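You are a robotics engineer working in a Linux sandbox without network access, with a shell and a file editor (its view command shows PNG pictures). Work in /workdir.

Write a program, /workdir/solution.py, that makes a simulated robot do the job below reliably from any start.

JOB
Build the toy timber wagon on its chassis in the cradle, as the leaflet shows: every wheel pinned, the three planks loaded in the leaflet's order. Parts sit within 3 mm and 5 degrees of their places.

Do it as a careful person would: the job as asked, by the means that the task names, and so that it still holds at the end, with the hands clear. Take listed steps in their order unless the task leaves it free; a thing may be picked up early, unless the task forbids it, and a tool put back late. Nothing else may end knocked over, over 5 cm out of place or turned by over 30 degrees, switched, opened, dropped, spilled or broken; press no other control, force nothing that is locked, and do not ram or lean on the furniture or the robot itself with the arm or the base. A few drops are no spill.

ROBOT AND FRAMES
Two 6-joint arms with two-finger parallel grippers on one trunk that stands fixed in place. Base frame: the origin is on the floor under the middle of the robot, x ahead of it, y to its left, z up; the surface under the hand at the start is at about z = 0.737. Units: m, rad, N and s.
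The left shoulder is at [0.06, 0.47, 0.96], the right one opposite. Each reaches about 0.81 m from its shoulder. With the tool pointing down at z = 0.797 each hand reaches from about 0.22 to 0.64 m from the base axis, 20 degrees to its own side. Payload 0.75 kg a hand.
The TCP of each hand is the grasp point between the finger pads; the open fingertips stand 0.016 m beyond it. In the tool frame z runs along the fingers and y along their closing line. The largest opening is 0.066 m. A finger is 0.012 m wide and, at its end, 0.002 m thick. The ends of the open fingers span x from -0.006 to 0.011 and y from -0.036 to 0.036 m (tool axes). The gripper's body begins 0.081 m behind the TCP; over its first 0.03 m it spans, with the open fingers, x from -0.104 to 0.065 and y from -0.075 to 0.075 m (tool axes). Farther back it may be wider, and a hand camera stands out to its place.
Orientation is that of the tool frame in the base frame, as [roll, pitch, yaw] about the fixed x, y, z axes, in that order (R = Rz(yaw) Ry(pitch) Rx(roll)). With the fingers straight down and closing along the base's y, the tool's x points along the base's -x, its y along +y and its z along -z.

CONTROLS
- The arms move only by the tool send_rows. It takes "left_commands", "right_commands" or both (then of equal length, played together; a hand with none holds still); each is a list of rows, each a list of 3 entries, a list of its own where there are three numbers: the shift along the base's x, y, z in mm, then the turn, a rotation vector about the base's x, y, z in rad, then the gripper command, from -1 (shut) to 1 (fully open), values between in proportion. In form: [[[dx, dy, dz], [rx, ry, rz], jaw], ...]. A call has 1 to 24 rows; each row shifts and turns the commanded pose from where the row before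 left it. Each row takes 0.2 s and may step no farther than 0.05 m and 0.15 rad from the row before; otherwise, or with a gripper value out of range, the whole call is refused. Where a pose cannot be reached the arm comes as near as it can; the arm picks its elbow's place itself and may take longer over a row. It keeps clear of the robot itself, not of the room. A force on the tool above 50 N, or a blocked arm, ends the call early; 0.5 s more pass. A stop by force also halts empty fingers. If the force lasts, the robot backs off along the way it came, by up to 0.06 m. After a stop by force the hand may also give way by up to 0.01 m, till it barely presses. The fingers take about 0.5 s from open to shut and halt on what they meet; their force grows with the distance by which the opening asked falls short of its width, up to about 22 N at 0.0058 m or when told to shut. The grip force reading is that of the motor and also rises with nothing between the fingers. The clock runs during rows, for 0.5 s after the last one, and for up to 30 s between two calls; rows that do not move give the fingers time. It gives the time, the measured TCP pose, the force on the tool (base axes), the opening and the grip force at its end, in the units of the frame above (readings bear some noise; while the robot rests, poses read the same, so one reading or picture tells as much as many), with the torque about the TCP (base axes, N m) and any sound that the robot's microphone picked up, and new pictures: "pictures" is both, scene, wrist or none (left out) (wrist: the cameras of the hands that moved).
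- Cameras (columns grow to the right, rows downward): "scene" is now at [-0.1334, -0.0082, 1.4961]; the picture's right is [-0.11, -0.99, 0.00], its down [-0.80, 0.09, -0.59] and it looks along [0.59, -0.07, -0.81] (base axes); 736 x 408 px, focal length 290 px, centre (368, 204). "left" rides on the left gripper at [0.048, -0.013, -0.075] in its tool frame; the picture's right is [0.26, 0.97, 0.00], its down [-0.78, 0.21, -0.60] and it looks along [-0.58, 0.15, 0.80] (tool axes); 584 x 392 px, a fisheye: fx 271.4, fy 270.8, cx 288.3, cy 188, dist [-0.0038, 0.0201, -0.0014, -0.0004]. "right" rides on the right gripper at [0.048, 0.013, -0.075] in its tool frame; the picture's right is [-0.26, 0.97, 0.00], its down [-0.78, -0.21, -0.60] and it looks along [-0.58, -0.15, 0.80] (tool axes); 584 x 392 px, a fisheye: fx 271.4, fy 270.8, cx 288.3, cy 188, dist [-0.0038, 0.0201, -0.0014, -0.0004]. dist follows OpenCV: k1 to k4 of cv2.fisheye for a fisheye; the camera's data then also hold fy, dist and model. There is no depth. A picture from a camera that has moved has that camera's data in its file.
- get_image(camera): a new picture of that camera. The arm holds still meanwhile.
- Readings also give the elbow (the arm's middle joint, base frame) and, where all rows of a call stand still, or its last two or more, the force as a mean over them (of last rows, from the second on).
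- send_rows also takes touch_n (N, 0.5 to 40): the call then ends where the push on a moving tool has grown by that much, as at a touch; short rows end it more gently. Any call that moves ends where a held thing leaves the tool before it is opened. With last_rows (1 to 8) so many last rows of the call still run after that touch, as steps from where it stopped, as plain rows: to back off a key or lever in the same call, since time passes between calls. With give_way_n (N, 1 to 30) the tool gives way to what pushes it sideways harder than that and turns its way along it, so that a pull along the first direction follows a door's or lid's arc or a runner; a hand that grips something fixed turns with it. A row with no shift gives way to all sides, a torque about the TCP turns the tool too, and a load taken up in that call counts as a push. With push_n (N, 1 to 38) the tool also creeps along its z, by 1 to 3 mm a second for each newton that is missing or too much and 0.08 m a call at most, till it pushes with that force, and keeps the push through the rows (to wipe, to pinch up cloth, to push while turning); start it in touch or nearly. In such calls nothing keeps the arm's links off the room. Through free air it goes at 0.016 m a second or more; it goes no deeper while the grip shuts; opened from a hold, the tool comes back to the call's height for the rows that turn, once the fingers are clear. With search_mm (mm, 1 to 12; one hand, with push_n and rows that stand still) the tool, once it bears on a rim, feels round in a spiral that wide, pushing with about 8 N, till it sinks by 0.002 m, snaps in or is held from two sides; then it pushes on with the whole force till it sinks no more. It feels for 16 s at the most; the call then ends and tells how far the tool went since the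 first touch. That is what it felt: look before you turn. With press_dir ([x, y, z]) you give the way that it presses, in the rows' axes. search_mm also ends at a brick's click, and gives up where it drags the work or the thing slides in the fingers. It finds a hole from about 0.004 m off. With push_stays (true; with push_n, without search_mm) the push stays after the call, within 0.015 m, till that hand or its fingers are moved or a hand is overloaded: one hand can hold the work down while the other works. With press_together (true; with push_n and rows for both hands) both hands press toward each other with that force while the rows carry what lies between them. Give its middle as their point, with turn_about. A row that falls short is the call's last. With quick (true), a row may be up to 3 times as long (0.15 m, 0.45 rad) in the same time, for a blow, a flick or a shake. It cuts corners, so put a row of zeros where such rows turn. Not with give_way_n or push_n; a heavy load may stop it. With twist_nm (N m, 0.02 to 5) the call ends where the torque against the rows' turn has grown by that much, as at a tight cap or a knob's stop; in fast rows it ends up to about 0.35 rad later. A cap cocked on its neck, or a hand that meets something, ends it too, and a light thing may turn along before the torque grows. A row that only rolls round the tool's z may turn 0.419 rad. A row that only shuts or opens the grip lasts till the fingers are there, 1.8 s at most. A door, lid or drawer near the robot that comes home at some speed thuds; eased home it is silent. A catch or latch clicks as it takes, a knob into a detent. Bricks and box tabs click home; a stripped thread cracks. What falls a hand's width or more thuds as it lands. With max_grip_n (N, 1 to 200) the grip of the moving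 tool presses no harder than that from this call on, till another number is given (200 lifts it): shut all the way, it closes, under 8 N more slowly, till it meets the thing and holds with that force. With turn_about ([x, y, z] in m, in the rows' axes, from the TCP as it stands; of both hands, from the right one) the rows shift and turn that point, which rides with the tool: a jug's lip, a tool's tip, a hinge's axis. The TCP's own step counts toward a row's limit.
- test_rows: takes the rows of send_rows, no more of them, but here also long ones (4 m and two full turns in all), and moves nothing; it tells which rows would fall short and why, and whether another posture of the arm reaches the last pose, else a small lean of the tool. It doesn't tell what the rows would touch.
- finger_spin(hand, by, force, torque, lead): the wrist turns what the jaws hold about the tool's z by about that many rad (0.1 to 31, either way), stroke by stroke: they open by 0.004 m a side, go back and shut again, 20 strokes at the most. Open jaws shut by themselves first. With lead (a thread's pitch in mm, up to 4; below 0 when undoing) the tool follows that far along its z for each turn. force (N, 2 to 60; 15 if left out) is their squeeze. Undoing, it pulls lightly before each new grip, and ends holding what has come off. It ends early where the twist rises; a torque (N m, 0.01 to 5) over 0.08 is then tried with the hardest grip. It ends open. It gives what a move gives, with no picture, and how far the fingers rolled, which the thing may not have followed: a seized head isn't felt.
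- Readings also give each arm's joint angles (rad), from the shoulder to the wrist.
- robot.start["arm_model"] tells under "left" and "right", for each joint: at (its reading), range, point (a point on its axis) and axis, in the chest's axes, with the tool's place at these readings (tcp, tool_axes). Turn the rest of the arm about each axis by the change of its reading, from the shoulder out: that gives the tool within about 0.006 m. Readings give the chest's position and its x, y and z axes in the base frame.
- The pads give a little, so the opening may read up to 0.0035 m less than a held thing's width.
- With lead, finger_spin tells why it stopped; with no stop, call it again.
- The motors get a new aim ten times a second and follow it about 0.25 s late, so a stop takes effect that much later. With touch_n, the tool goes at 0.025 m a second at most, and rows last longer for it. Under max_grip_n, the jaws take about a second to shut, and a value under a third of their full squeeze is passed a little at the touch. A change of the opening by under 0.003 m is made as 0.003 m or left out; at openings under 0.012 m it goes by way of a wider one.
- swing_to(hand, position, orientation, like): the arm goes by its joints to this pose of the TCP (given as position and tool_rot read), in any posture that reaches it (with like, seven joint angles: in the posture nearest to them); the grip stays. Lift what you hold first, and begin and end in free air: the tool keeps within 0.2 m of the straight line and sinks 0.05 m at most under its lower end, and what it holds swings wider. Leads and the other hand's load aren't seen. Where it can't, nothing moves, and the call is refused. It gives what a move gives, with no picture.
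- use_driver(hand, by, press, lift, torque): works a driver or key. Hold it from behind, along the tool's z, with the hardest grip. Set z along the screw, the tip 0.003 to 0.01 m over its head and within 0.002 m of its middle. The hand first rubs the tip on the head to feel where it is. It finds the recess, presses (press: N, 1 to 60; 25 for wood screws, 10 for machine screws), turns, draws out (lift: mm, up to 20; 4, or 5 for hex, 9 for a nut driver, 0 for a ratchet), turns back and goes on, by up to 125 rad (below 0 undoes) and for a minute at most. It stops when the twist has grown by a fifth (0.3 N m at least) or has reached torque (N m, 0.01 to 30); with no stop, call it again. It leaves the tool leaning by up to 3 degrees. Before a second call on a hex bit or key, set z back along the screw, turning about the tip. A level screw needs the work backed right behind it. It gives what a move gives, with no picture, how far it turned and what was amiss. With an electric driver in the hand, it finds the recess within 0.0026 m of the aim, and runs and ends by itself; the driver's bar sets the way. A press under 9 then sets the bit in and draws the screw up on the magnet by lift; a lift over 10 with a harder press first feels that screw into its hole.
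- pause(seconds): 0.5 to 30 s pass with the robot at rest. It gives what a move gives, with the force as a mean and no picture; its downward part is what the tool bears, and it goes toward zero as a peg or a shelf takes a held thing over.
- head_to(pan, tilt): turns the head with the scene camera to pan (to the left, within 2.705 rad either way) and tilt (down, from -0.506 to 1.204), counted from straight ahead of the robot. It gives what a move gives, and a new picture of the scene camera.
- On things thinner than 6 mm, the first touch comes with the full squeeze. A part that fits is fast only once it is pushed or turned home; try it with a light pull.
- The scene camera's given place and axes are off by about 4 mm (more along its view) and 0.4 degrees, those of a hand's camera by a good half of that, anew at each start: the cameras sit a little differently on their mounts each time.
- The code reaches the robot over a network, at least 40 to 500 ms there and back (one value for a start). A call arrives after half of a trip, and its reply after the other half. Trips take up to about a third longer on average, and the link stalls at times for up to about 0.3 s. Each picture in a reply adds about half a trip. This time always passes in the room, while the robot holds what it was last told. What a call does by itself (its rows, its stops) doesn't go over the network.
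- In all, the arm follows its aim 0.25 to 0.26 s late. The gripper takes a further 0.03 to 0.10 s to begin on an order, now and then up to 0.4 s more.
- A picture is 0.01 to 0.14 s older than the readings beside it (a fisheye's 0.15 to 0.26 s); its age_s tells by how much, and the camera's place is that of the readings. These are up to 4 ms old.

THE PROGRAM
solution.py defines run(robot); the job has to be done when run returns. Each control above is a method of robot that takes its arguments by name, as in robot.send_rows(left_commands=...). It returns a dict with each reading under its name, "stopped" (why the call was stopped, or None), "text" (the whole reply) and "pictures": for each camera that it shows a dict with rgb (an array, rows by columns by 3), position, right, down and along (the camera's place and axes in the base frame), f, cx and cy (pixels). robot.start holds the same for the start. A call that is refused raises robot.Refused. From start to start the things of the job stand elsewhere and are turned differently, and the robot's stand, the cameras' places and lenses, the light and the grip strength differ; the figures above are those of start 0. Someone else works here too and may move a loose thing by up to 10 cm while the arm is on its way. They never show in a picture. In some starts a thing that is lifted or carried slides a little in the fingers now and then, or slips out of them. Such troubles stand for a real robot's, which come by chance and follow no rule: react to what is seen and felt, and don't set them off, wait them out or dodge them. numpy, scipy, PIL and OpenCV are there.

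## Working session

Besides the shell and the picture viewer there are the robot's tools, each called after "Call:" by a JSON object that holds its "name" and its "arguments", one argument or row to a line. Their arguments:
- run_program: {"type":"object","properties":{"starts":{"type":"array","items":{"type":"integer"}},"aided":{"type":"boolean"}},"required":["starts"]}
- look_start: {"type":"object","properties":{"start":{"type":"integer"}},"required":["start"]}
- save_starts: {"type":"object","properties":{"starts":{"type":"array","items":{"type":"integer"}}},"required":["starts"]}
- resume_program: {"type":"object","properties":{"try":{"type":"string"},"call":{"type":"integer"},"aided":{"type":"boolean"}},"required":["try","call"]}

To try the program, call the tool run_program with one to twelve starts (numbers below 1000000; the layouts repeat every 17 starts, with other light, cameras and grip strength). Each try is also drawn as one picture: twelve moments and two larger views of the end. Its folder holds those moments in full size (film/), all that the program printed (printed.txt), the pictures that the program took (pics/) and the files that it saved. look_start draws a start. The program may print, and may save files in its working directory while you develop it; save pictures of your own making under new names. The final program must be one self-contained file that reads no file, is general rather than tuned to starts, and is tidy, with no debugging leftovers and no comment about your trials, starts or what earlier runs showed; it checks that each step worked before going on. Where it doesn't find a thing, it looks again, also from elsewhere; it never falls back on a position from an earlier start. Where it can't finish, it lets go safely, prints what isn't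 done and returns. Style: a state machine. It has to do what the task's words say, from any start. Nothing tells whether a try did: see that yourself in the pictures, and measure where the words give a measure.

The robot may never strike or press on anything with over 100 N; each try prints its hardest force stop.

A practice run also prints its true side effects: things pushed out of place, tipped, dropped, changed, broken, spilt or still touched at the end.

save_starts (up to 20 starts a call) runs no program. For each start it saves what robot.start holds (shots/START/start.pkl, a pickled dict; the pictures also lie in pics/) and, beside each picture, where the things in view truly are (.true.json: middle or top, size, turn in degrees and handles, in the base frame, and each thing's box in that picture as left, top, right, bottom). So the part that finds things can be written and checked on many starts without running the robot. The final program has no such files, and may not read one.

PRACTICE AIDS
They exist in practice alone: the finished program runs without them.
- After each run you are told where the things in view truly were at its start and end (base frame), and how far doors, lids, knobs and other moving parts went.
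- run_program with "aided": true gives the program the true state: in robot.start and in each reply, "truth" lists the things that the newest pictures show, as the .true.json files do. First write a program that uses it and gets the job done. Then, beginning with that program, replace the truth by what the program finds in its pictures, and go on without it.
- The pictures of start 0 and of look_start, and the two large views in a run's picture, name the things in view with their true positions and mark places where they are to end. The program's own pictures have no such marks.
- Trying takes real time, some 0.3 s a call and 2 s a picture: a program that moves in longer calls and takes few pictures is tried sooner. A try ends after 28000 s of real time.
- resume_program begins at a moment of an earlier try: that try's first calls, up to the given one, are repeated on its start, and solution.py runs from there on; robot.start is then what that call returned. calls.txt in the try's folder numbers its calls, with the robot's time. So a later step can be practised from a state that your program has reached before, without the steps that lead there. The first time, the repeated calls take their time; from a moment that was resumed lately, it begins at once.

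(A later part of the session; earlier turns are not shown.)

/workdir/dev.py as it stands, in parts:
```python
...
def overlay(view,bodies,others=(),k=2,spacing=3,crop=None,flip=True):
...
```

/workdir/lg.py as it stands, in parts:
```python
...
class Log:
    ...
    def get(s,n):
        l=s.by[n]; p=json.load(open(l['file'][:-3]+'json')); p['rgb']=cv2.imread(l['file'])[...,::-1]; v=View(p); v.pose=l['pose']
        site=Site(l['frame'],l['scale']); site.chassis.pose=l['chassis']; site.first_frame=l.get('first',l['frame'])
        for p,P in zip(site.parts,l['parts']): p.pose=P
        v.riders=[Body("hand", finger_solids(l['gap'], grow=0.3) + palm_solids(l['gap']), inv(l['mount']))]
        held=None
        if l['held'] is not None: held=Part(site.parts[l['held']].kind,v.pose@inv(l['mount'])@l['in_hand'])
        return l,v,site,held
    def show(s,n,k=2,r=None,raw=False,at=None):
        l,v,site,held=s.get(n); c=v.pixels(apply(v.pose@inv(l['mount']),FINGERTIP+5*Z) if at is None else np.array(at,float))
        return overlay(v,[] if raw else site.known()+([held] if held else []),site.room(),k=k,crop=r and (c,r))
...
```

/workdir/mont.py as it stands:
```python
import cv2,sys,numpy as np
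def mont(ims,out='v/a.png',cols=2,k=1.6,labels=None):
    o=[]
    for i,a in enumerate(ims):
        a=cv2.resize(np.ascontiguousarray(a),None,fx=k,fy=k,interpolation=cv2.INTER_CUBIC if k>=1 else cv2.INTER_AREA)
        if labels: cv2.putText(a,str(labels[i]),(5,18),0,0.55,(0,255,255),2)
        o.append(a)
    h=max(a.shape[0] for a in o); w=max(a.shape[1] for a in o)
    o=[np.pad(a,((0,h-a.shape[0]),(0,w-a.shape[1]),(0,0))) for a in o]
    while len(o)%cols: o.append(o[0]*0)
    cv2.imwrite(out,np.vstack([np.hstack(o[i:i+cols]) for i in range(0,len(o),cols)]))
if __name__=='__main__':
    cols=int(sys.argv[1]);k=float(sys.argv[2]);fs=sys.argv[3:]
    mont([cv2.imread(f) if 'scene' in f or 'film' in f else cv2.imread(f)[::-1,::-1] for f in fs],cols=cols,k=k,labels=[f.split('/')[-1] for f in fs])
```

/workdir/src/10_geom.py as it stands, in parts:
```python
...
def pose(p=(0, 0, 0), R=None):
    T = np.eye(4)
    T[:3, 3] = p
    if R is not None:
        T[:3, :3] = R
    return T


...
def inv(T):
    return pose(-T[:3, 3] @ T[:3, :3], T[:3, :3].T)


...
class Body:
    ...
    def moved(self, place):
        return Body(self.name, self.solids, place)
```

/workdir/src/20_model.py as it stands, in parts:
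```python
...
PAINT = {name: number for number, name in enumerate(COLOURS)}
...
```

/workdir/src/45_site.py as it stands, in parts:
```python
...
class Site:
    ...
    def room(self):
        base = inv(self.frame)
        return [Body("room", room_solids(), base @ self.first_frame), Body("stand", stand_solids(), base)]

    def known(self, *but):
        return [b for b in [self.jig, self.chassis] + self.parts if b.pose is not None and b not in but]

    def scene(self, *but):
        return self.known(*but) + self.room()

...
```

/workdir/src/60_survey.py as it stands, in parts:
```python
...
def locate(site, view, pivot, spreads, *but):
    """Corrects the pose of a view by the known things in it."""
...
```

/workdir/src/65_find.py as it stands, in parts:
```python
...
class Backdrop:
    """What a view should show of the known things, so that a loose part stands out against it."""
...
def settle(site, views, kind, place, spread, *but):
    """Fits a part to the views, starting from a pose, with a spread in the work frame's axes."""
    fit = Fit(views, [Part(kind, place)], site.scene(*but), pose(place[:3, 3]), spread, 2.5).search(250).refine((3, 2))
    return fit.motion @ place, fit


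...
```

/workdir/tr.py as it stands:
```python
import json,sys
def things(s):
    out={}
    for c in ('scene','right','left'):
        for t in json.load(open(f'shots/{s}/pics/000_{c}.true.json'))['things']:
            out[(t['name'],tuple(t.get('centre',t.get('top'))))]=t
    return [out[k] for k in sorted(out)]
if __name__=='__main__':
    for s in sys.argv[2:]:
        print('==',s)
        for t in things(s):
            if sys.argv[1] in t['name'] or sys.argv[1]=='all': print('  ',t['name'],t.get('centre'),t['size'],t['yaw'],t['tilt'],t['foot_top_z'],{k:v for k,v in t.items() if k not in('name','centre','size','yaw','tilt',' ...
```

```bash
cd /workdir && cat src/70_plan.py src/75_handle.py src/90_main.py; cat exp/hooks.py mk.sh show.sh lg.py
```

```text
# ---------------------------------------------------------------- choosing how to hold a part

class Hold:
    """An arm's grip on a part at some place, with the opening that the fingers have room for there."""

    def __init__(self, cost=np.inf, arm=None, grip=None, place=None, opening=None):
        self.cost, self.arm, self.grip, self.place, self.opening = cost, arm, grip, place, opening


def cheapest(holds):
    return min(holds, key=lambda hold: hold.cost, default=Hold())


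def crowding(relief, arm, tools, opening):
    """The cost of how near the open hand comes to other things. The fingertips may touch the ground."""
    points = hand_skin(arm.sign, round(opening))
    behind = FINGERTIP[2] - points[:, 2]
    room = relief.clearance(apply(tools, points) + np.outer(np.maximum(3.5 - behind / 8, 0), Z))
    return 3 * ramp((room / (1.5 + 0.045 * behind)).min(1), 2.2, 0.3)


def best_hold(arm, kind, grip, place, relief):
    """The best of the part's turns for holding it at a place with a grip."""
    places, best = place @ kind.turns, Hold()
    places = places[(places @ grip.pose)[:, 2, 2] < -0.2]
    tools = places @ grip.pose
    cost = arm.strain(tools) + 4 * tools[:, 2, 1] ** 2 + 0.6 * tools[:, 2, 0] ** 2
    places, cost = places[cost < np.inf], cost[cost < np.inf]
    for play, extra in ((13, 0), (9, 0.3), (5, 0.9)) if len(cost) else ():
        total = cost + extra + crowding(relief, arm, places @ grip.pose, grip.width + play)
        best = cheapest([best, Hold(total.min(), arm, grip, places[total.argmin()], grip.width + play)])
        if best.cost < cost.min() + extra + 0.3:
            break
    return best


def lanes(site):
    """The room that the wheels which are still to be fitted need on their way onto the axles."""
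    return [Body(seat.name, box("room", (-r - 4, r + 4), (-r, r), (-14, seat.depth + 27)), site.home(seat))
            for seat in site.seats if "wheel" in seat.name and not seat.part for r in seat.kind.half[:1]]


def free_spots(site, part):
    """The roomiest points on the board, one in each of some regions that both arms can reach."""
    relief = Relief(site.scene(part) + lanes(site), 4, (0,))
    room = cv2.distanceTransform(np.uint8(abs(relief.layers[..., 0]) < 1), cv2.DIST_L2, 5) * relief.cell
    spots = []
    for (x0, x1), (y0, y1) in itertools.product(((-150, -60), (-60, 90)), ((-170, -30), (-30, 170))):
        grid = np.mgrid[x0:x1:4, y0:y1:4, 0:1].reshape(3, -1).T
        free = room[tuple(relief.cells(grid).T)]
        spots.append((free.max(), grid[free.argmax()]))
    return [(free, spot) for free, spot in sorted(spots, key=first, reverse=True)[:3] if free > 18]


class Planner:
    """Weighs the ways of getting one part to its seat, straight or by way of the board."""

    def __init__(self, site, arms, part, seats):
        self.site, self.arms, self.part, self.kind = site, arms, part, part.kind
        self.relief = Relief(site.scene(part))
        self.fitting = {(arm, grip): grip.cost + cheapest(self.hold(arm, grip, site.home(seat)) for seat in seats).cost
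                        for arm in arms for grip in self.kind.grips if grip.cost < np.inf}

    def hold(self, arm, grip, place):
        return best_hold(arm, self.kind, grip, place, self.relief)

    def to_fit(self, place):
        """The best hold on the part at a place from which it can go straight into its seat."""
        holds = [self.hold(arm, grip, place) for (arm, grip), cost in self.fitting.items() if cost < np.inf]
        for hold in holds:
            hold.cost += self.fitting.get((hold.arm, hold.grip), 0)
        return cheapest(holds)

    def stages(self):
        """Places at which the part may be put down, each with the cost of going on from there."""
        stages = []
        for (free, spot), (number, rest) in itertools.product(free_spots(self.site, self.part), enumerate(self.kind.stands)):
            for yaw in range(0, 360 if len(self.kind.turns) > 40 or abs(rest[2, 2]) < 0.9 else 180, 45):
                place = pose(spot) @ turn(Z, yaw) @ rest
                reach = norm(apply(place, self.kind.hull)[:, :2] - spot[:2]).max()
                cost = 3 * number + 2 * ramp(free - reach, 20, -12) + min(self.to_fit(place).cost, 12)
                if self.relief.above(apply(place, self.kind.hull))[:, -3].min() > -1:
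                    stages.append((cost, place))
                if self.kind.round and abs(rest[2, 2]) > 0.9:
                    break
        return sorted(stages, key=first)[:12]

    def to_put_down(self, arm, grip):
        best = Hold()
        for onward, place in self.stages:
            if onward < best.cost:
                hold = self.hold(arm, grip, place)
                hold.cost += onward
                best = cheapest([best, hold])
        return best

    def to_shift(self):
        """The best hold on the part for putting it down at a better place."""
        holds = [self.hold(arm, grip, self.part.pose) for arm in self.arms for grip in self.kind.grips]
        best = Hold()
        for hold in sorted(holds, key=lambda hold: hold.cost):
            if self.stages and hold.cost + self.stages[0][0] < best.cost:
                hold.cost += self.to_put_down(hold.arm, hold.grip).cost
                best = cheapest([best, hold])
        return best


# ---------------------------------------------------------------- handling a part

def look(arm, *but):
    """Takes a picture with the hand's camera and learns from it where the hand is."""
    view = arm.picture()
    guess = view.pose
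    for spreads in (((2.5, 0.7),), ((6, 2), (2.5, 0.7))):
        if locate(arm.site, view, arm.tool, spreads, *but).found > 0.5:
            break
        view.pose = guess
    arm.seen_at(view.pose @ inv(arm.mount))
    return view


def sight(arm, part, shift, twist):
    """Looks at a part that lies near the hand and corrects its pose."""
    view = look(arm, part)
    tilt = 1 if min(abs(abs(part.pose[2, 2]) - (0, 1))) < 0.004 else 5
    place, fit = settle(arm.site, [view], part.kind, part.pose, (shift, shift, 0.3 + 0.3 * tilt, tilt, tilt, twist), part)
    if fit.found < 0.45:
        part.pose = None
        raise Setback(f"the {part.name} is not where it was")
    part.pose = place


def watch(arm, doubt=0.12):
    """Looks where the hand is, and whether the part has slid in it. A new pose has to fit better by some margin."""
    view, held = look(arm), arm.held.moved(None)
    bare, held.pose = copy.copy(view), arm.tool @ arm.in_hand
    bare.riders = view.riders[:1]

    def fit(slip):
        spread = (slip, min(slip, 0.4), slip, min(slip, 1), 3 * slip, min(slip, 1))
        return Fit([bare], [held], arm.site.scene(), arm.tool @ pose(FINGERTIP - 6 * Z), spread, 2.5)

    best = unmoved = fit(0.01).refine((2,))
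    for slip in (2, 7):
        slid = fit(slip).search(250).refine((3, 2))
        if slid.found > best.found + doubt:
            best = slid
        if best.found > 0.6:
            break
    if best.found < 0.4:
        raise Setback(f"the {held.name} does not show in the fingers")
    if best is not unmoved:
        arm.in_hand = inv(arm.tool) @ best.motion @ held.pose
    return view


def watch_on_wagon(arm):
    """Like watch, but the hand's place is taken from the wagon alone."""
    view, wagon = watch(arm), arm.site.wagon()
    fit = Fit([view], wagon, arm.site.scene(*wagon), arm.tool, (1.5, 1.5, 1.5, 0.3, 0.3, 0.3), 3).refine((3, 2))
    arm.seen_at(inv(fit.motion) @ arm.tool)


def backed(tool, height):
    """The tool drawn upward in the plane of its pads."""
    return pose(unit(Z - tool[2, 1] * tool[:3, 1]) * height) @ tool


def pick_up(part, hold):
    arm, grip, part.pose = hold.arm, hold.grip, hold.place
    sunk = apply(part.pose, part.kind.hull)[:, 2].max() - apply(part.pose @ grip.pose, FINGERTIP)[2] + 3
    arm.jaw = hold.opening
    arm.travel(pose(18 * Z) @ backed(part.pose @ grip.pose, sunk))
    sight(arm, part, 6, 12)
    play = (hold.opening - grip.width) / 2
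    arm.reach(backed(part.pose @ grip.pose, sunk), (5, 0.5 * play, 5))
    sight(arm, part, 2, 4)
    arm.reach(part.pose @ grip.pose, (3, 0.7 * play, 2), free=False)
    seen = (inv(arm.tool) @ part.pose @ grip.pose)[:3, 3] * (1, 0, 1)
    arm.grip(0)
    if not -5 < arm.gap - grip.width < 3:
        raise Setback(f"the fingers did not close on the {part.name}")
    arm.held, arm.in_hand, arm.width, part.pose = part, pose(seen) @ inv(grip.pose), grip.width, None
    arm.move(pose(25 * Z) @ arm.tool, pace=5, free=False)
    watch(arm, -0.03)


def let_go(arm, opening):
    """Opens the fingers, draws them off the part, and looks where it has come to rest."""
    part = arm.held
    arm.held, part.pose = None, arm.tool @ arm.in_hand
    arm.grip(opening)
    arm.move(backed(arm.tool, 32), pace=4, free=False)
    return part


def put_down(hold):
    arm = hold.arm
    arm.travel(pose(30 * Z) @ hold.place @ inv(arm.in_hand))
    for height in (6, -0.5):
        watch(arm)
        arm.move(pose(height * Z) @ hold.place @ inv(arm.in_hand), pace=4, free=height > 0)
    part = let_go(arm, hold.opening)
    part.pose = hold.place
    sight(arm, part, 5, 12)


class Fitting:
    """Guides the part in a hand into its seat."""

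    def __init__(self, seat, hold):
        self.seat, self.arm, self.site, self.opening = seat, hold.arm, hold.arm.site, hold.opening
        self.turned = inv(self.site.home(seat)) @ hold.place

    def tool(self, height, aside=ORIGIN):
        return self.site.home(self.seat) @ pose(height * Z + aside) @ self.turned @ inv(self.arm.in_hand)

    def offset(self):
        """How far the part's nose is beside the seat's axis, and how far it still has to go."""
        kind = self.seat.kind
        T = inv(self.site.home(self.seat)) @ self.arm.tool @ self.arm.in_hand @ inv(self.turned)
        noses = np.array([(k * 0.5 * kind.half[0] * (not kind.round), 0, -kind.half[2]) for k in (1, -1)])
        moves = apply(T, noses) - noses
        return norm(moves[:, :2]).max(), moves[:, 2].mean()

    def approach(self):
        self.arm.travel(pose(22 * Z) @ self.tool(self.seat.depth + 6))
        watch_on_wagon(self.arm)

    def enter(self, circle):
        """Lines the part up and lets its nose feel for the hole. Tells whether it went in."""
        arm, depth = self.arm, self.seat.depth
        arm.reach(self.tool(depth + 3), (1.8, 1.3, 1.8))
        steps = np.linspace(0, 1, 10 if circle else 5)
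        arm.move(*[self.tool(depth + 1 - 6 * t, circle * np.sin(np.pi * t ** 1.5) * (rot(9 * t * Z) @ X)) for t in steps],
                 free=False)
        watch_on_wagon(arm)
        aside, height = self.offset()
        if aside < 1.5 and depth - 3.5 < height:
            arm.move(self.tool(height - 7), pace=2, free=False)
            watch_on_wagon(arm)
            aside, height = self.offset()
        return aside < 2.5 and height < depth - 3.5

    def drive_home(self):
        way = -self.site.home(self.seat)[:3, 2]
        for force in (2, 5, 9):
            self.arm.move(self.tool(0), pace=3, free=False, push=force * way)
            watch_on_wagon(self.arm)
            if self.offset()[1] < 1.2:
                return True
        return False

    def leave(self):
        part = let_go(self.arm, self.opening)
        sight(self.arm, part, 2, 3)
        part.seat, self.seat.part = self.seat, part


# ---------------------------------------------------------------- the state machine

class Builder:
    """Each state is a method that does one step, checks it, and returns the next state."""

    def __init__(self, robot):
        self.robot, self.site = robot, Site(pose((500, 0, BOARD_LEVEL)), USUAL_SCALE)
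        self.arms = [Arm(robot, side, self.site) for side in ("right", "left")]
        self.seat = self.part = self.hold = self.planner = self.fitting = None
        self.state = self.find_jig

    def run(self):
        while self.state:
            self.state = self.state()

    def find_jig(self):
        for arm in self.arms:
            arm.swing_aside()
        rough = rough_site(View(self.robot.get_image(camera="scene")["pictures"]["scene"]))
        self.site.__init__(rough.frame, rough.scale)
        return self.take_stock

    def take_stock(self):
        views = survey(self.site, self.arms)
        find_parts(self.site, views)
        return self.choose

    def in_the_way(self):
        """A loose part that lies where a wheel has to pass."""
        relief = Relief(lanes(self.site), 4, (0,))
        return next((part for part in self.site.loose() if part.pose is not None
                     and relief.above(apply(part.pose, part.kind.hull)).min() < 0), None)

    def choose(self):
        site = self.site
        empty = [seat for seat in site.seats if not seat.part]
        if not empty:
            return None
        self.part, self.seat = self.in_the_way(), None
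        if self.part:
            self.planner = Planner(site, self.arms, self.part, [s for s in empty if s.kind is self.part.kind])
            self.hold = self.planner.to_shift()
            return self.pick
        planners = [Planner(site, self.arms, part, empty[:1]) for part in site.loose(empty[0].kind) if part.pose is not None]
        plans = [(hold.cost + norm((planner.part.pose - empty[0].place)[:3, 3]) / 200, hold, planner, empty[0]) for planner in planners for hold in [planner.to_fit(planner.part.pose)]]
        if min(plans, key=first)[0] > 4 + min(planners[0].fitting.values()):
            plans += [(hold.cost + 3, hold, planner, None) for planner in planners for hold in [planner.to_shift()]]
        cost, self.hold, self.planner, self.seat = min(plans, key=first)
        if cost == np.inf:
            raise Setback(f"no way was found to fit the {empty[0].name}")
        self.part = self.planner.part
        return self.pick

    def pick(self):
        for arm in self.arms:
            if arm is not self.hold.arm:
                arm.rest()
        pick_up(self.part, self.hold)
        return self.carry if self.seat else self.put_aside

    def present_grip(self):
        grip = copy.copy(self.hold.grip)
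        grip.pose = inv(self.hold.arm.in_hand)
        return grip

    def put_aside(self):
        put_down(self.planner.to_put_down(self.hold.arm, self.present_grip()))
        return self.choose

    def carry(self):
        hold = self.planner.hold(self.hold.arm, self.present_grip(), self.site.home(self.seat))
        if hold.cost == np.inf:
            return self.put_aside
        self.fitting = Fitting(self.seat, hold)
        self.fitting.approach()
        return self.insert

    def insert(self):
        for circle in (0, 1, 1.5, 1.5, 2, 2):
            if self.fitting.enter(circle):
                self.fitting.drive_home()
                return self.release
        raise Setback(f"the {self.seat.name} does not go in")

    def release(self):
        self.fitting.leave()
        return self.choose


def run(robot):
    Builder(robot).run()


# ======== dev hooks
import pickle, os, time, traceback, io, types
np.set_printoptions(precision=1,suppress=True,linewidth=200)
LOG=[]; G=globals(); OUT=open('dev.txt','w') if __name__!='dev' else None
def say(*a):
    if OUT: print(REC.n if REC else '',*a,file=OUT,flush=True)
    else: print(*a)
REC=None
class Rec:
    def __init__(s,r): s.r=r; s.start=r.start; s.Refused=r.Refused; s.n=0; s.clock=0; s.truth=r.start.get('truth'); s.pics={}; s.all=list(s.truth or [])
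    def __getattr__(s,name):
        def f(**kw):
            rep=getattr(s.r,name)(**kw); s.n+=1; s.clock=rep.get('clock',s.clock)
            if rep.get('pictures'):
                s.truth=rep.get('truth'); s.all+=s.truth or []
            extra=[l for l in rep.get('text','').split('\n') if not l.startswith(('left','right','chest','head','clock','stops so far')) and l.strip()]
            if extra and name!='get_image': say('   !!',extra,{k:v for k,v in rep.items() if not k.startswith(('left','right','chest','head','clock','text','pict','truth'))})
            return rep
        return f
class Pk(pickle.Pickler):
    def persistent_id(s,o):
        if isinstance(o,Rec): return 'REC'
        if isinstance(o,type) and G.get(o.__name__) is o and o.__module__==Site.__module__: return o.__name__
class Up(pickle.Unpickler):
    def persistent_load(s,i): return G[i]
def dumps(o): b=io.BytesIO(); Pk(b).dump(o); return b.getvalue()
def loads(b): return Up(io.BytesIO(b)).load()
def wrap(owner,name,after=None,before=None):
    get,put=(owner.__getitem__,owner.__setitem__) if isinstance(owner,dict) else (lambda n:getattr(owner,n),lambda n,v:setattr(owner,n,v))
    f=get(name)
    @functools.wraps(f)
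    def g(*a,**k):
        b=before(*a,**k) if before else None
        r=f(*a,**k)
        if after: after(r,b,*a,**k)
        return r
    put(name,g)
def tw(T): return np.r_[T[:3,3],rotvec(T)/DEG]
def true_of(site,part,place):
    c=apply(place,(0,0,-10*site.scale*(part.name=='linchpin')))
    T=[(apply(inv(site.frame),np.array(t['centre'])*1000),t) for t in REC.truth or [] if 'centre' in t and all(w in t['name'] for w in part.name.split())]
    if not T: return ''
    p,t=min(T,key=lambda x:norm(x[0]-c)); return 'true-seen %s tilt %s'%(p-c,t['tilt'])
FITS=[]
def hook():
    wrap(Fit,'refine',lambda r,b,s,*a:FITS.append('%.2f/%d'%(s.found,s.count)))
    def pic(v,b,arm):
        FITS.clear(); v.n=REC.n
        LOG.append(dict(n=REC.n,side=arm.side,view=types.SimpleNamespace(pose=v.pose),gap=arm.gap,mount=arm.mount,q=arm.q,frame=arm.site.frame,scale=arm.site.scale,truth=REC.truth,live=v,arm=arm)); snap(True)
    def snap(new=False):
        if new and len(LOG)>1 and 'live' in LOG[-2]: LOG[-2]['pose']=LOG[-2].pop('live').pose; LOG[-2].pop('arm')
        l=LOG[-1]; arm=l['arm']; site=arm.site
        l.update(pose=l['live'].pose,tool=arm.tool,parts=[p.pose for p in site.parts],chassis=site.chassis.pose,held=site.parts.index(arm.held) if arm.held else None,in_hand=arm.in_hand)
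    wrap(Arm,'picture',pic)
    wrap(G,'sight',lambda r,b,arm,part,*a:(snap(),say('   sight',*FITS,'fix',arm.fix[:3],'d',tw(part.pose@inv(b))[3:],(part.pose-b)[:3,3],'rel',(inv(arm.tool)@part.pose@B.hold.grip.pose)[:3,3] if B.hold else '','F',arm.force,true_of(arm.site,part,part.pose))),lambda arm,part,*a:part.pose)
    wrap(G,'watch',lambda r,b,arm,*a:(snap(),say('   watch',*FITS,'fix',arm.fix[:3],'inhand',tw(pose(6*Z-FINGERTIP)@arm.in_hand@B.hold.grip.pose@pose(FINGERTIP-6*Z)),'gap %.1f'%arm.gap,'F',arm.force)))
    def off(r,b,f):
        snap(); T=inv(f.site.home(f.seat))@f.arm.tool@f.arm.in_hand@inv(f.turned); n=pose(-f.seat.kind.half[2]*Z); say('      off',tw(inv(n)@T@n),'depth %.1f'%f.seat.depth,FITS[-1])
    wrap(Fitting,'offset',off)
    wrap(Arm,'follow',lambda r,b,a,path,*x,**k:say('         mv',len(path),'miss',(a.tool-a.tool_at(path[-1]))[:3,3],'trim',a.trim,'F',a.force))
def dump():
    L=[{k:v for k,v in l.items() if k not in('live','arm','view')} for l in LOG]; pickle.dump(L,open('log.pkl','wb'))
def truth_parts(site,views,fresh=False):
    T=[]
    for t in REC.all[::-1]:
        if 'centre' not in t: continue
        t['p']=apply(inv(site.frame),np.array(t['centre'])*1000)
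        if not any(u['name']==t['name'] and norm(u['p']-t['p'])<5 for u in T): T.append(t)
    s=site.scale
    for part in site.parts:
        if part.pose is not None: continue
        for t in T:
            if part.name not in t['name'] or t.get('used'): continue
            t['used']=1; p=t['p']; yaw=t['yaw']-heading(site.frame)/DEG; z=site.floor(p)
            if 'bols' in t['name']: C=[pose((*p[:2],z+10*s))@turn(Z,yaw)]
            else: C=[pose((*p[:2],z+5.45*s if t['tilt']==90 else p[2]))@turn(Z,yaw+d)@turn(Y,t['tilt'])@pose((0,0,10*s)) for d in (90,-90)]
            P,f=max((settle(site,views,part.kind,P,(1.5,1.5,.3,1,1,3)) for P in C),key=lambda x:x[1].found)
            say('truth',part.name,P[:3,3],'%.2f'%f.found); part.pose=P; break
def run(robot):
    global REC,B
    REC=Rec(robot); hook()
    if robot.start.get('clock',0)>1:
        B,REC.n,name=loads(open(RESUME,'rb').read()); B.state=getattr(B,name); REC.n0=REC.n
        if 'patch' in G: patch(B)
    else: B=Builder(REC)
    def state(name):
        def before(b,*a):
            say('==',name,'clock %d cpu %d'%(REC.clock,time.process_time()))
            if name in ('pick',):
                h=b.hold; say('  ',b.part.name,b.part.pose[:3,3],'->',b.seat and b.seat.name,h.arm.side,'cost %.2f'%h.cost,'grip',b.part.kind.grips.index(h.grip),'open %.0f'%h.opening,'toolz',(h.place@h.grip.pose)[:3,2]*10)
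            if name in CKS:
                c=copy.copy(b); c.planner=c.fitting=c.state=None
                for k in ('views',): setattr(c,k,[])
                open('ck%04d.pkl'%REC.n,'wb').write(dumps((c,REC.n,name))); dump()
            if 'STOP' in G and STOP(b,name): raise SystemExit
        return before
    for name in STATES:
        if hasattr(Builder,name): wrap(Builder,name,before=state(name))
    B.state=getattr(B,B.state.__name__)
    try: B.run()
    except SystemExit: pass
    except Exception: say(traceback.format_exc()); print(traceback.format_exc()[-700:])
    finally:
        dump(); print('seated',sum(bool(s.part) for s in B.site.seats),'calls',REC.n,'clock',round(REC.clock),'cpu',round(time.process_time()))
STATES='find_jig take_stock choose pick put_aside carry insert release draw_near put_back search recover inspect'.split()
CKS=('choose',)
#!/bin/bash
# mk.sh [extra python lines...] : dev build
cd /workdir; cat src/*.py exp/hooks.py > solution.py; for l in "$@"; do echo "$l" >> solution.py; done; python3 -c "compile(open('solution.py').read(),'s','exec')"
#!/bin/bash
# show.sh run from to [exclude-regex]
awk -v a=$2 -v b=$3 '$1>=a && $1<=b' /workdir/runs/$1/dev.txt | grep -v "${4:-truth}" | sed 's/trim \[[^]]*\]//; s/  */ /g; s/\[ /[/g; s/ \]/]/g' | cut -c1-170
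from dev import *
class Log:
    def __init__(s,d):
        s.d=d if '/' in d else 'runs/'+d; s.L=pickle.load(open(s.d+'/log.pkl','rb'))
        for h in ('left','right'):
            F=sorted(glob.glob(f'{s.d}/pics/*_{h}.png'),key=lambda f:int(f.split('/')[-1].split('_')[0])); own=[l for l in s.L if l['side']==h]
            for l,f in zip(own,F[1:]): l['file']=f
        s.by={l['n']:l for l in s.L}
    def get(s,n):
        l=s.by[n]; p=json.load(open(l['file'][:-3]+'json')); p['rgb']=cv2.imread(l['file'])[...,::-1]; v=View(p); v.pose=l['pose']
        site=Site(l['frame'],l['scale']); site.chassis.pose=l['chassis']; site.first_frame=l.get('first',l['frame'])
        for p,P in zip(site.parts,l['parts']): p.pose=P
        v.riders=[Body("hand", finger_solids(l['gap'], grow=0.3) + palm_solids(l['gap']), inv(l['mount']))]
        held=None
        if l['held'] is not None: held=Part(site.parts[l['held']].kind,v.pose@inv(l['mount'])@l['in_hand'])
        return l,v,site,held
    def show(s,n,k=2,r=None,raw=False,at=None):
        l,v,site,held=s.get(n); c=v.pixels(apply(v.pose@inv(l['mount']),FINGERTIP+5*Z) if at is None else np.array(at,float))
        return overlay(v,[] if raw else site.known()+([held] if held else []),site.room(),k=k,crop=r and (c,r))
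if __name__=='__main__':
    # lg.py run cols k radius n...   (n with r suffix = raw)
    g=Log(sys.argv[1]); N=sys.argv[5:]
    mont([g.show(int(n.rstrip('r')),float(sys.argv[3]),int(sys.argv[4]) or None,n.endswith('r')) for n in N],cols=int(sys.argv[2]),k=1,labels=N)
```

```bash
cd /workdir && cat dev.py t13.py lay.py sv.py; ls data data/sv/* shots/0 shots/0/pics runs/012_start6 exp old; python3 lay.py | head -80
```

```text
import glob, pickle, json, time, sys
def load(g,upto='99'):
    for f in sorted(glob.glob('/workdir/src/*.py')):
        if f.split('/')[-1][:2]<=upto: exec(compile(open(f).read(),f,'exec'),g)
load(globals())
from mont import mont
np.set_printoptions(precision=2,suppress=True,linewidth=200)
def overlay(view,bodies,others=(),k=2,spacing=3,crop=None,flip=True):
    im=cv2.resize(view.rgb[...,::-1].astype(np.uint8),None,fx=k,fy=k,interpolation=cv2.INTER_CUBIC)
    if bodies:
      e=Edges(view,bodies,others,spacing)
      if len(e.points):
        uv=view.pixels(e.points); off,w=e.match(uv,2.5)
        for p,o,ww in zip(uv,off,w):
            c=(0,255,0) if ww>0.1 and abs(o)<1.2 else (255,0,255)
            cv2.circle(im,tuple(int(round(x*16)) for x in (p+0.5)*k-0.5),14,c,-1,cv2.LINE_AA,4)
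    if crop is not None:
        (u,v),r=crop; u=int(np.clip(u,r,view.rgb.shape[1]-r)); v=int(np.clip(v,r,view.rgb.shape[0]-r))
        im=im[int((v-r)*k):int((v+r)*k),int((u-r)*k):int((u+r)*k)]
    return im[::-1,::-1] if view.dist is not None and flip else im
from sv import *
import sys
for n in map(int,sys.argv[1:]):
    B,s,_=world(n); rep=pickle.load(open(f'shots/{n}/start.pkl','rb'))
    class R: start=rep
    b=Builder(R); site=b.site; site.__init__(B,s)
    for t in things(n):
        p=apply(inv(B),np.array(t['centre'])*1000); yaw=t['yaw']-heading(B)/DEG
        if 'bols' in t['name']: P=pose((*p[:2],10*s))@turn(Z,yaw)
        elif 'linch' in t['name']: P=pose((*p[:2],5.45*s+(BENCH*s if p[2]<0 else 0)) if t['tilt']==90 else p)@turn(Z,yaw-90)@turn(Y,t['tilt'])@pose((0,0,10*s))
        else: continue
        next(q for q in site.parts if q.pose is None and q.name in t['name']).pose=P
    if 1: site.frame=pose((470,10,B[2,3]),B[:3,:3])
    print('=====',n)
    for k in range(30):
        t=time.time()
        try:
            if b.choose() is None: break
        except (Setback,ValueError) as e:
            print(e); seat=next(q for q in site.seats if not q.part); p=site.loose(seat.kind)[0]; p.pose=site.home(seat); p.seat=seat; seat.part=p; continue
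        h=b.hold
        if h.cost==np.inf: print('stuck',b.part.name); break
        h2=b.planner.hold(h.arm,h.grip,site.home(b.seat)) if b.seat else b.planner.to_put_down(h.arm,h.grip)
        print('%-14s'%b.part.name,b.part.pose[:2,3].round(),'->',b.seat.name if b.seat else (h2.place[:3,3].round(),h2.place[:3,2].round(1)),h.arm.side,'%.2f %.2f'%(h.cost,h2.cost),'g',b.part.kind.grips.index(h.grip),'play %d %d'%(h.opening-h.grip.width,h2.opening-h.grip.width),(h.place@h.grip.pose)[:3,2].round(1),(h2.place@h.grip.pose)[:3,2].round(1),'%.1fs'%(time.time()-t))
        b.part.pose=h2.place
        if b.seat: b.part.seat=b.seat; b.seat.part=b.part
from tr import things
import numpy as np
np.set_printoptions(precision=3,suppress=True,linewidth=200)
def frame(s):
    T=things(s)
    st=np.array([t['centre'] for t in T if 'stake' in t['name']])
    lw=np.array(sorted([t['centre'] for t in T if 'large' in t['name']],key=lambda p:p[1]))
    sw=np.array(sorted([t['centre'] for t in T if 'small' in t['name']],key=lambda p:p[1]))
    y=(lw[1]-lw[0]+sw[1]-sw[0])/2; w=np.linalg.norm(y); y/=w
    x=np.array([y[1],-y[0],0]); o=lw.mean(0)
    o[2]=[t['foot_top_z'][0] for t in T if 'large' in t['name']][0]
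    return T,o,np.array([x,y,[0,0,1]]).T,w
if __name__=='__main__':
  for s in list(range(20))+[34,35]:
    try: T,o,R,w=frame(s)
    except Exception as e: print(s,e); continue
    yaw=np.degrees(np.arctan2(R[1,0],R[0,0])); k=w/0.39
    f=lambda n:' '.join('(%d,%d|%d%s)'%(*((np.array(t['centre'])-o)@R*1000/k)[:2],(t['yaw']-yaw+180)%360-180,'' if t['tilt']==(90 if n=='linch' else 0) else ' T%d'%t['tilt']) for t in T if n in t['name'])
    print(s,o,'yaw %.1f k %.3f'%(yaw,k),'P',f('linch'),'B',f('bolster'))
  for s in (0,3,8):
    T,o,R,w=frame(s);k=w/0.39
    for t in T:
        if 'linch' not in t['name'] and 'bol' not in t['name']: print(t['name'],(np.array(t['centre'])-o)@R*1000/k,np.array(t['size'])*1000/k)
from dev import *
import lay
from tr import things
def world(n):
    T,o,R,w=lay.frame(n); return pose(o*1000,Rotation.from_matrix(R).as_matrix()),w/0.41,None
def pic(d,n,h):
    f=sorted(glob.glob(f'{d}/pics/*_{h}.png'),key=lambda f:int(f.split('/')[-1].split('_')[0]))[n]
    p=json.load(open(f[:-3]+'json')); p['rgb']=cv2.imread(f)[...,::-1]; return p
def survey_of(d):
    D=pickle.load(open(d+'/log.pkl','rb')); site=Site(D['frame'],D['scale']); V=[]
    for s in D['S']:
        v=View(pic(d,1+sum(v.side==s['side'] for v in V),s['side'])); v.pose=s['pose']; v.side=s['side']
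        v.riders=[Body("hand", finger_solids(s['gap'], grow=0.3) + palm_solids(s['gap']), inv(D['arms'][s['side']]['mount']))]; V.append(v)
    T=[]
    for t in D['LOG'][0][2]['truth']+[t for s in D['S'] for t in s['truth']]:
        t['p']=apply(inv(site.frame),np.array(t['centre'])*1000)
        if not any(u['name']==t['name'] and norm(u['p']-t['p'])<5 for u in T): T.append(t)
    return D,site,V,T
if __name__=='__main__':
  for d in sys.argv[1:]:
    D,site,V,T=survey_of(d); B,s,_=world(int(d.split('start')[1])%17); t=time.time()
    print(d,(site.frame-B)[:3,3],'%.3f'%(site.scale-s))
    bs=[Backdrop(v,site.scene()) for v in V]
    for kind in (site.parts[-1].kind,site.parts[-3].kind):
        F=sightings_of(site,kind,bs); tr=[t for t in T if kind.name in t['name']]
        for i,(q,P) in enumerate(F[:len(tr)+2]):
            c=apply(P,(0,0,-10*s*(kind.name=='linchpin'))); u=min(tr,key=lambda t:norm(t['p']-c))
            print('   ',kind.name[:3],'%.2f'%q,c.round(0),'tilt %d'%angle(P[:3,2],Z),'err',(c-u['p']).round(0) if norm(c-u['p'])<20 else 'FALSE')
        for p,(q,P) in zip([p for p in site.parts if p.kind is kind],F): p.pose=P
    print('   %.1fs'%(time.time()-t))
data:
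dims.pkl
fit14.pkl
fr12.pkl
fr14.pkl
fr4.pkl
fr6.pkl
mounts.pkl
sv
tour14.pkl
wave11.pkl
wave12.pkl
wave14.pkl
wave9.pkl

data/sv/start0:
log.pkl
pics

data/sv/start13:
log.pkl
pics

data/sv/start5:
log.pkl
pics

data/sv/start9:
log.pkl
pics

exp:
base.py
e2.py
e3.py
e4.py
e5.py
e6.py
hooks.py

old:
ba0.py
ba1.py
dims.py
t1.py
t10.py
t2.py
t3.py
t4.py
t5.py
t6.py
t7.py
t8.py
t9.py

runs/012_start6:
calls.txt
ck0029.pkl
ck0046.pkl
ck0066.pkl
ck0087.pkl
ck0107.pkl
ck0128.pkl
ck0159.pkl
ck0181.pkl
ck0202.pkl
ck0220.pkl
ck0242.pkl
ck0264.pkl
dev.txt
film
film.png
log.pkl
pics
printed.txt
solution.py

shots/0:
pics
start.pkl

shots/0/pics:
000_left.json
000_left.png
000_left.true.json
000_right.json
000_right.png
000_right.true.json
000_scene.json
000_scene.png
000_scene.true.json
0 [ 0.56  -0.088  0.748] yaw -6.3 k 0.987 P (-162,-61|167) (-32,-245|86 T7) (104,-198|102) (149,-142|82 T121) B (-139,37|108) (-144,130|-14)
1 [ 0.542 -0.001  0.761] yaw -10.9 k 1.013 P (-125,-343|37) (-69,-355|84) (-8,-443|63) (-32,-225|77) B (-135,38|-109) (78,-143|73)
2 [0.437 0.164 0.747] yaw 14.8 k 1.003 P (-166,6|-141) (-137,-337|159) (16,-112|-32) (-48,-371|12) B (-129,127|-163) (-4,123|-3)
3 [ 0.555 -0.015  0.758] yaw 1.1 k 1.048 P (-54,-153|35) (33,-218|102) (51,-361|-90) (91,-291|-107) B (-172,189|91) (-167,-223|97)
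4 [ 0.454 -0.093  0.743] yaw -13.7 k 1.039 P (-98,-385|-157) (-104,-353|-116) (43,-255|163) (62,-159|-156) B (-164,19|97) (-133,57|-90)
5 [0.526 0.064 0.758] yaw -0.1 k 1.015 P (-186,-50|-131 T0) (-150,-375|124) (-99,-366|-47) (67,-174|-159) B (-160,-295|56) (-25,139|161)
6 [0.489 0.043 0.753] yaw 5.8 k 1.014 P (-173,-71|44) (-113,-351|-67) (-57,-125|-64) (113,-143|144) B (-115,-106|0) (-63,130|30)
7 [0.534 0.093 0.759] yaw 5.0 k 1.023 P (-154,-393|-60) (-136,-339|-97) (133,-213|-39) B (-135,126|-104) (-153,-191|-95)
8 [ 0.552 -0.059  0.753] yaw -10.1 k 0.977 P (-163,-311|95) (-182,-33|160 T0) (-129,-287|-80) (-64,-160|108) B (-158,-221|86) (-38,-119|12)
9 [0.507 0.071 0.75 ] yaw 14.7 k 1.015 P (-175,-133|-2) (-128,-67|177) (115,-171|30) (99,-239|167) B (-143,120|119) (-72,-132|154)
10 [ 0.542 -0.066  0.744] yaw 3.0 k 1.017 P (-161,-283|-102) (67,-202|2) (84,-387|61) (116,-133|-139) B (-158,-150|-83) (-113,121|-10)
11 [ 0.52  -0.037  0.752] yaw 5.9 k 1.018 P (-95,-394|72) (-55,-373|-74) (44,-298|179) (92,-237|-140) B (-171,-197|-98) (137,-191|106)
12 [0.504 0.049 0.75 ] yaw -2.4 k 0.993 P (-165,-250|97) (-133,-155|-2) (-6,-393|58) (89,-365|-42) B (-152,83|-53) (-65,143|-171)
13 [0.516 0.096 0.758] yaw 5.2 k 1.043 P (-163,3|110) (-135,-363|-124) (9,-284|-83) (36,-107|75) B (-169,82|105) (-150,-93|152)
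14 [ 0.48  -0.044  0.745] yaw -3.3 k 1.026 P (4,-231|-15) (19,-358|-6) (69,-131|9) B (-154,-8|-146) (-37,-122|-7)
15 [ 0.614 -0.05   0.753] yaw -1.2 k 1.037 P (-150,-202|-40) (-145,-166|-74) (-128,-3|128) (120,-232|125) B (-146,87|112) (-137,-132|-171)
16 [0.441 0.112 0.747] yaw 13.9 k 1.009 P (-51,-225|71) (100,-151|155) (90,-299|-136) B (-133,120|-90) (119,-216|-126)
17 [ 0.56  -0.088  0.748] yaw -6.3 k 0.988 P (-162,-62|167) (-33,-245|87 T7) (104,-198|102) B (-139,37|108) (-144,130|-14)
18 [ 0.542 -0.001  0.761] yaw -10.9 k 1.013 P (-125,-343|37) (-69,-355|84) (-6,-498|109) (-32,-227|77) B (-135,38|-109) (78,-143|73)
19 [0.437 0.164 0.747] yaw 14.8 k 1.003 P (-166,6|-141) (-137,-337|159) (16,-112|-32) (-48,-371|12) B (-129,127|-163) (-4,123|-3)
34 [ 0.56  -0.088  0.748] yaw -6.3 k 0.987 P (-164,-61|167) (-33,-245|87 T7) (104,-197|102) B (-139,37|108) (-144,130|-14)
35 [ 0.542 -0.001  0.761] yaw -10.9 k 1.013 P (-125,-343|37) (-69,-355|84) (-10,-448|-88) (-32,-227|77) B (-135,38|-109) (78,-143|73)
dark toy plank [-47.505 276.133  14.187] [ 41.548 181.394  11.147]
large wheel [  -0.28  -194.776   36.481] [71.949 71.949 26.348]
large wheel [  0.28  194.776  36.481] [71.949 71.949 26.348]
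pale toy plank [-47.617 350.552  14.187] [ 41.548 181.394  11.147]
small wheel [ -95.066 -195.112   28.374] [56.749 56.749 26.348]
small wheel [-95.626 195.336  28.374] [56.749 56.749 26.348]
wagon stake [-110.397 -323.247   39.521] [ 9.12   9.12  60.802]
wagon stake [ -67.537 -323.582   39.521] [ 9.12   9.12  60.802]
wagon stake [ -24.676 -323.918   39.521] [ 9.12   9.12  60.802]
wagon stake [  18.185 -324.254   39.521] [ 9.12   9.12  60.802]
dark toy plank [-47.097 276.357  13.363] [ 41.999 181.361  11.454]
large wheel [  0.005 195.239  36.272] [71.59  71.59  26.727]
large wheel [  -0.005 -195.239   36.272] [71.59  71.59  26.727]
pale toy plank [-47.548 350.833  13.363] [ 41.999 181.361  11.454]
small wheel [-95.467 195.199  28.636] [56.317 56.317 26.727]
small wheel [ -95.458 -194.324   28.636] [56.317 56.317 26.727]
wagon stake [-109.433 -322.936   39.136] [ 9.545  9.545 61.09 ]
wagon stake [ -66.488 -323.777   39.136] [ 9.545  9.545 61.09 ]
wagon stake [ -24.478 -323.645   39.136] [ 9.545  9.545 61.09 ]
wagon stake [  18.487 -323.532   39.136] [ 9.545  9.545 61.09 ]
dark toy plank [-47.39  276.036  13.312] [ 41.985 180.228  11.264]
large wheel [  -0.252 -195.045   35.841] [71.682 71.682 26.625]
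large wheel [  0.252 195.045  35.841] [71.682 71.682 26.625]
pale toy plank [-48.165 350.779  13.312] [ 41.985 180.228  11.264]
small wheel [ -95.046 -194.175   27.649] [56.321 56.321 26.625]
small wheel [-95.55  195.736  27.649] [56.321 56.321 26.625]
wagon stake [-109.531 -323.623   38.913] [ 9.216  9.216 60.417]
wagon stake [ -66.939 -323.351   38.913] [ 9.216  9.216 60.417]
wagon stake [ -24.348 -323.078   38.913] [ 9.216  9.216 60.417]
wagon stake [  19.252 -322.626   38.913] [ 9.216  9.216 60.417]
```

View /workdir/start0/pics/000_scene.png

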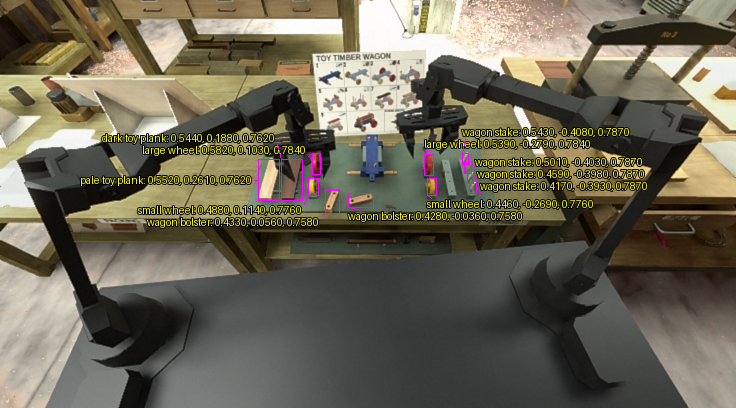

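```bash
cd /workdir && cat > t20.py <<'E'
from lg import *
g=Log('012_start14'); l,v,site,held=g.get(50)
print([ (p.name,p.pose[:3,3]) for p in site.parts if p.name=='bolster'])
b=Backdrop(v,site.scene())
for p in np.unique(b.paint): print(list(PAINT)[p],(b.paint==p).sum(),np.median(v.rgb[b.paint==p],0),np.percentile(v.rgb[b.paint==p],90,0))
mont([g.show(50,1.5,None,True)],cols=1,k=1)
E
python3 t20.py; ./show.sh 012_start14 44 60
```

```text
[('bolster', array([-157.86,   -9.25,   10.21])), ('bolster', array([ -37.74, -125.07,    9.95]))]
room 1536 [77. 53. 32.] [229. 169. 109.]
robot 113468 [54. 46. 37.] [194. 178. 156.]
board 53948 [179. 174. 152.] [237. 230. 203.]
fixture 11572 [127. 123. 108.] [255. 255. 246.]
bench 1992 [255. 252. 191.] [255. 255. 211.]
paper 17240 [253. 242. 191.] [255. 255. 231.]
blue 6416 [ 45.  65. 100.] [157. 166. 210.]
wood 10016 [254. 251. 203.] [255. 255. 227.]
hole 756 [123.  75.  49.] [255.  241.5 196.5]
yellow 11196 [251. 173.  44.] [255. 254. 147.]
red 88 [222.  67.  66.] [237.3  72.   71. ]
stake 700 [225.5 197.  159. ] [255.  253.  221.1]
44 watch 0.85/168 0.97/97 0.98/99 fix [0.5 -1.8 -0.9] inhand [1.4 -0. 0.7 0.2 -0.2 -0.1] gap 35.0 F [0.5 0. 0.9]
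45 mv 2 miss [-0.2 -0.1 0.7] F [-0.4 -1.1 2.1]
47 mv 8 miss [0. -0.6 -0.2] F [-0.3 0.8 -0.9]
48 sight 0.90/278 0.97/108 fix [0.1 -1.6 -1.] d [-0. -0.3 -0.1] [-0.3 -0. 0.3] rel [-3.7 1.7 31.9] F [-0.3 0.8 -0.9] true-seen [2.1 3.7 0.1] tilt 90
48 == choose clock 119 cpu 12
48 == pick clock 119 cpu 13
48 bolster [-37.7 -125.1 9.9] -> None right cost 0.33 grip 8 open 34 toolz [2.6 -0.4 -9.7]
49 mv 13 miss [-0. -1.8 -1.4] F [-1.8 -2.1 -0.1]
50 Traceback (most recent call last):
```

View /workdir/v/a.png

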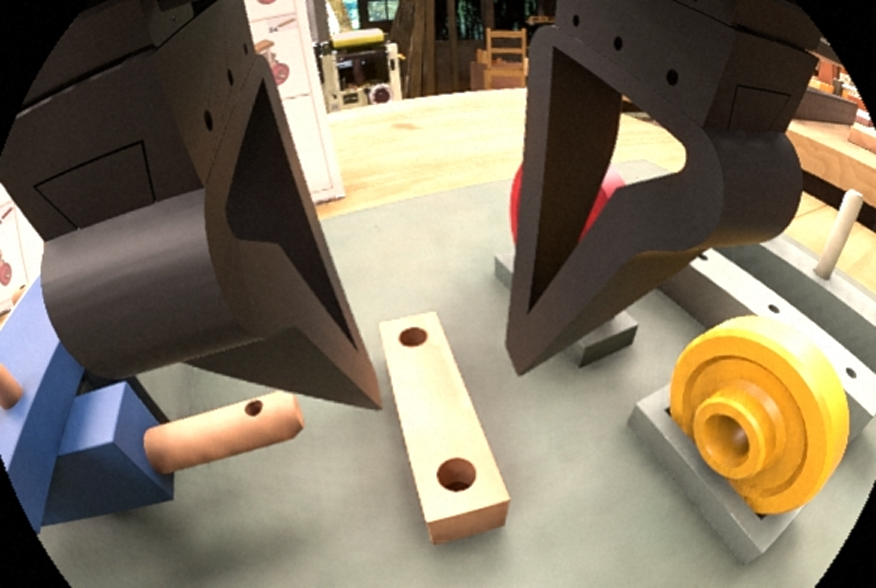

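```bash
cd /workdir && cat > t20.py <<'E'
from lg import *
g=Log('012_start14'); l,v,site,held=g.get(50)
part=[p for p in site.parts if p.name=='bolster'][1]
tool=v.pose@inv(l['mount'])
for k in range(3):
  g0=v.pose
  f=locate(site,v,tool,((2.5,0.7),),part); print(f.found,f.count,(v.pose-g0)[:3,3])
  for i in range(3):
    P,f=settle(site,[v],part.kind,part.pose,(6,6,.6,1,1,12),part); print('  ',f.found,f.count,(P-part.pose)[:3,3])
mont([overlay(v,site.known(part)+[part.moved(P)],site.room(),k=2)],cols=1,k=1)
E
python3 t20.py; tail -20 runs/012_start14/dev.txt
```

```text
0.8267976473778202 376.74203378403763 [ 0.48 -0.9  -0.81]
   0.4438914803507268 128.61528397385553 [-0.12  0.15  0.11]
   0.4448592769870417 128.895022252635 [-0.12  0.15  0.11]
   0.44221969477227024 128.1321229093919 [-0.12  0.15  0.11]
0.8262090923607446 376.7436005528005 [0.01 0.   0.  ]
   0.44462403086072944 128.82731667448053 [-0.12  0.15  0.11]
   0.44357593012825974 128.52434026892496 [-0.12  0.15  0.1 ]
   0.4480614109608201 129.8193760318629 [-0.11  0.15  0.1 ]
0.8262474726281116 376.75943365461984 [-0.  0. -0.]
   0.5209475376091682 117.00971077857409 [-0.07  0.11  0.04]
   0.4424486635542033 128.19385990447864 [-0.12  0.15  0.1 ]
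   0.44235830823305816 128.1697264091071 [-0.12  0.15  0.1 ]
  File "solution.py", line 1672, in run
    try: B.run()
         ~~~~~^^
  File "solution.py", line 1493, in run
    self.state = self.state()
                 ~~~~~~~~~~^^
  File "solution.py", line 1606, in g
    r=f(*a,**k)
  File "solution.py", line 1537, in pick
    pick_up(self.part, self.hold)
    ~~~~~~~^^^^^^^^^^^^^^^^^^^^^^
  File "solution.py", line 1394, in pick_up
    sight(arm, part, 6, 12)
    ~~~~~^^^^^^^^^^^^^^^^^^
  File "solution.py", line 1606, in g
    r=f(*a,**k)
  File "solution.py", line 1349, in sight
    raise Setback(f"the {part.name} is not where it was")
<run_path>.Setback: the bolster is not where it was
```

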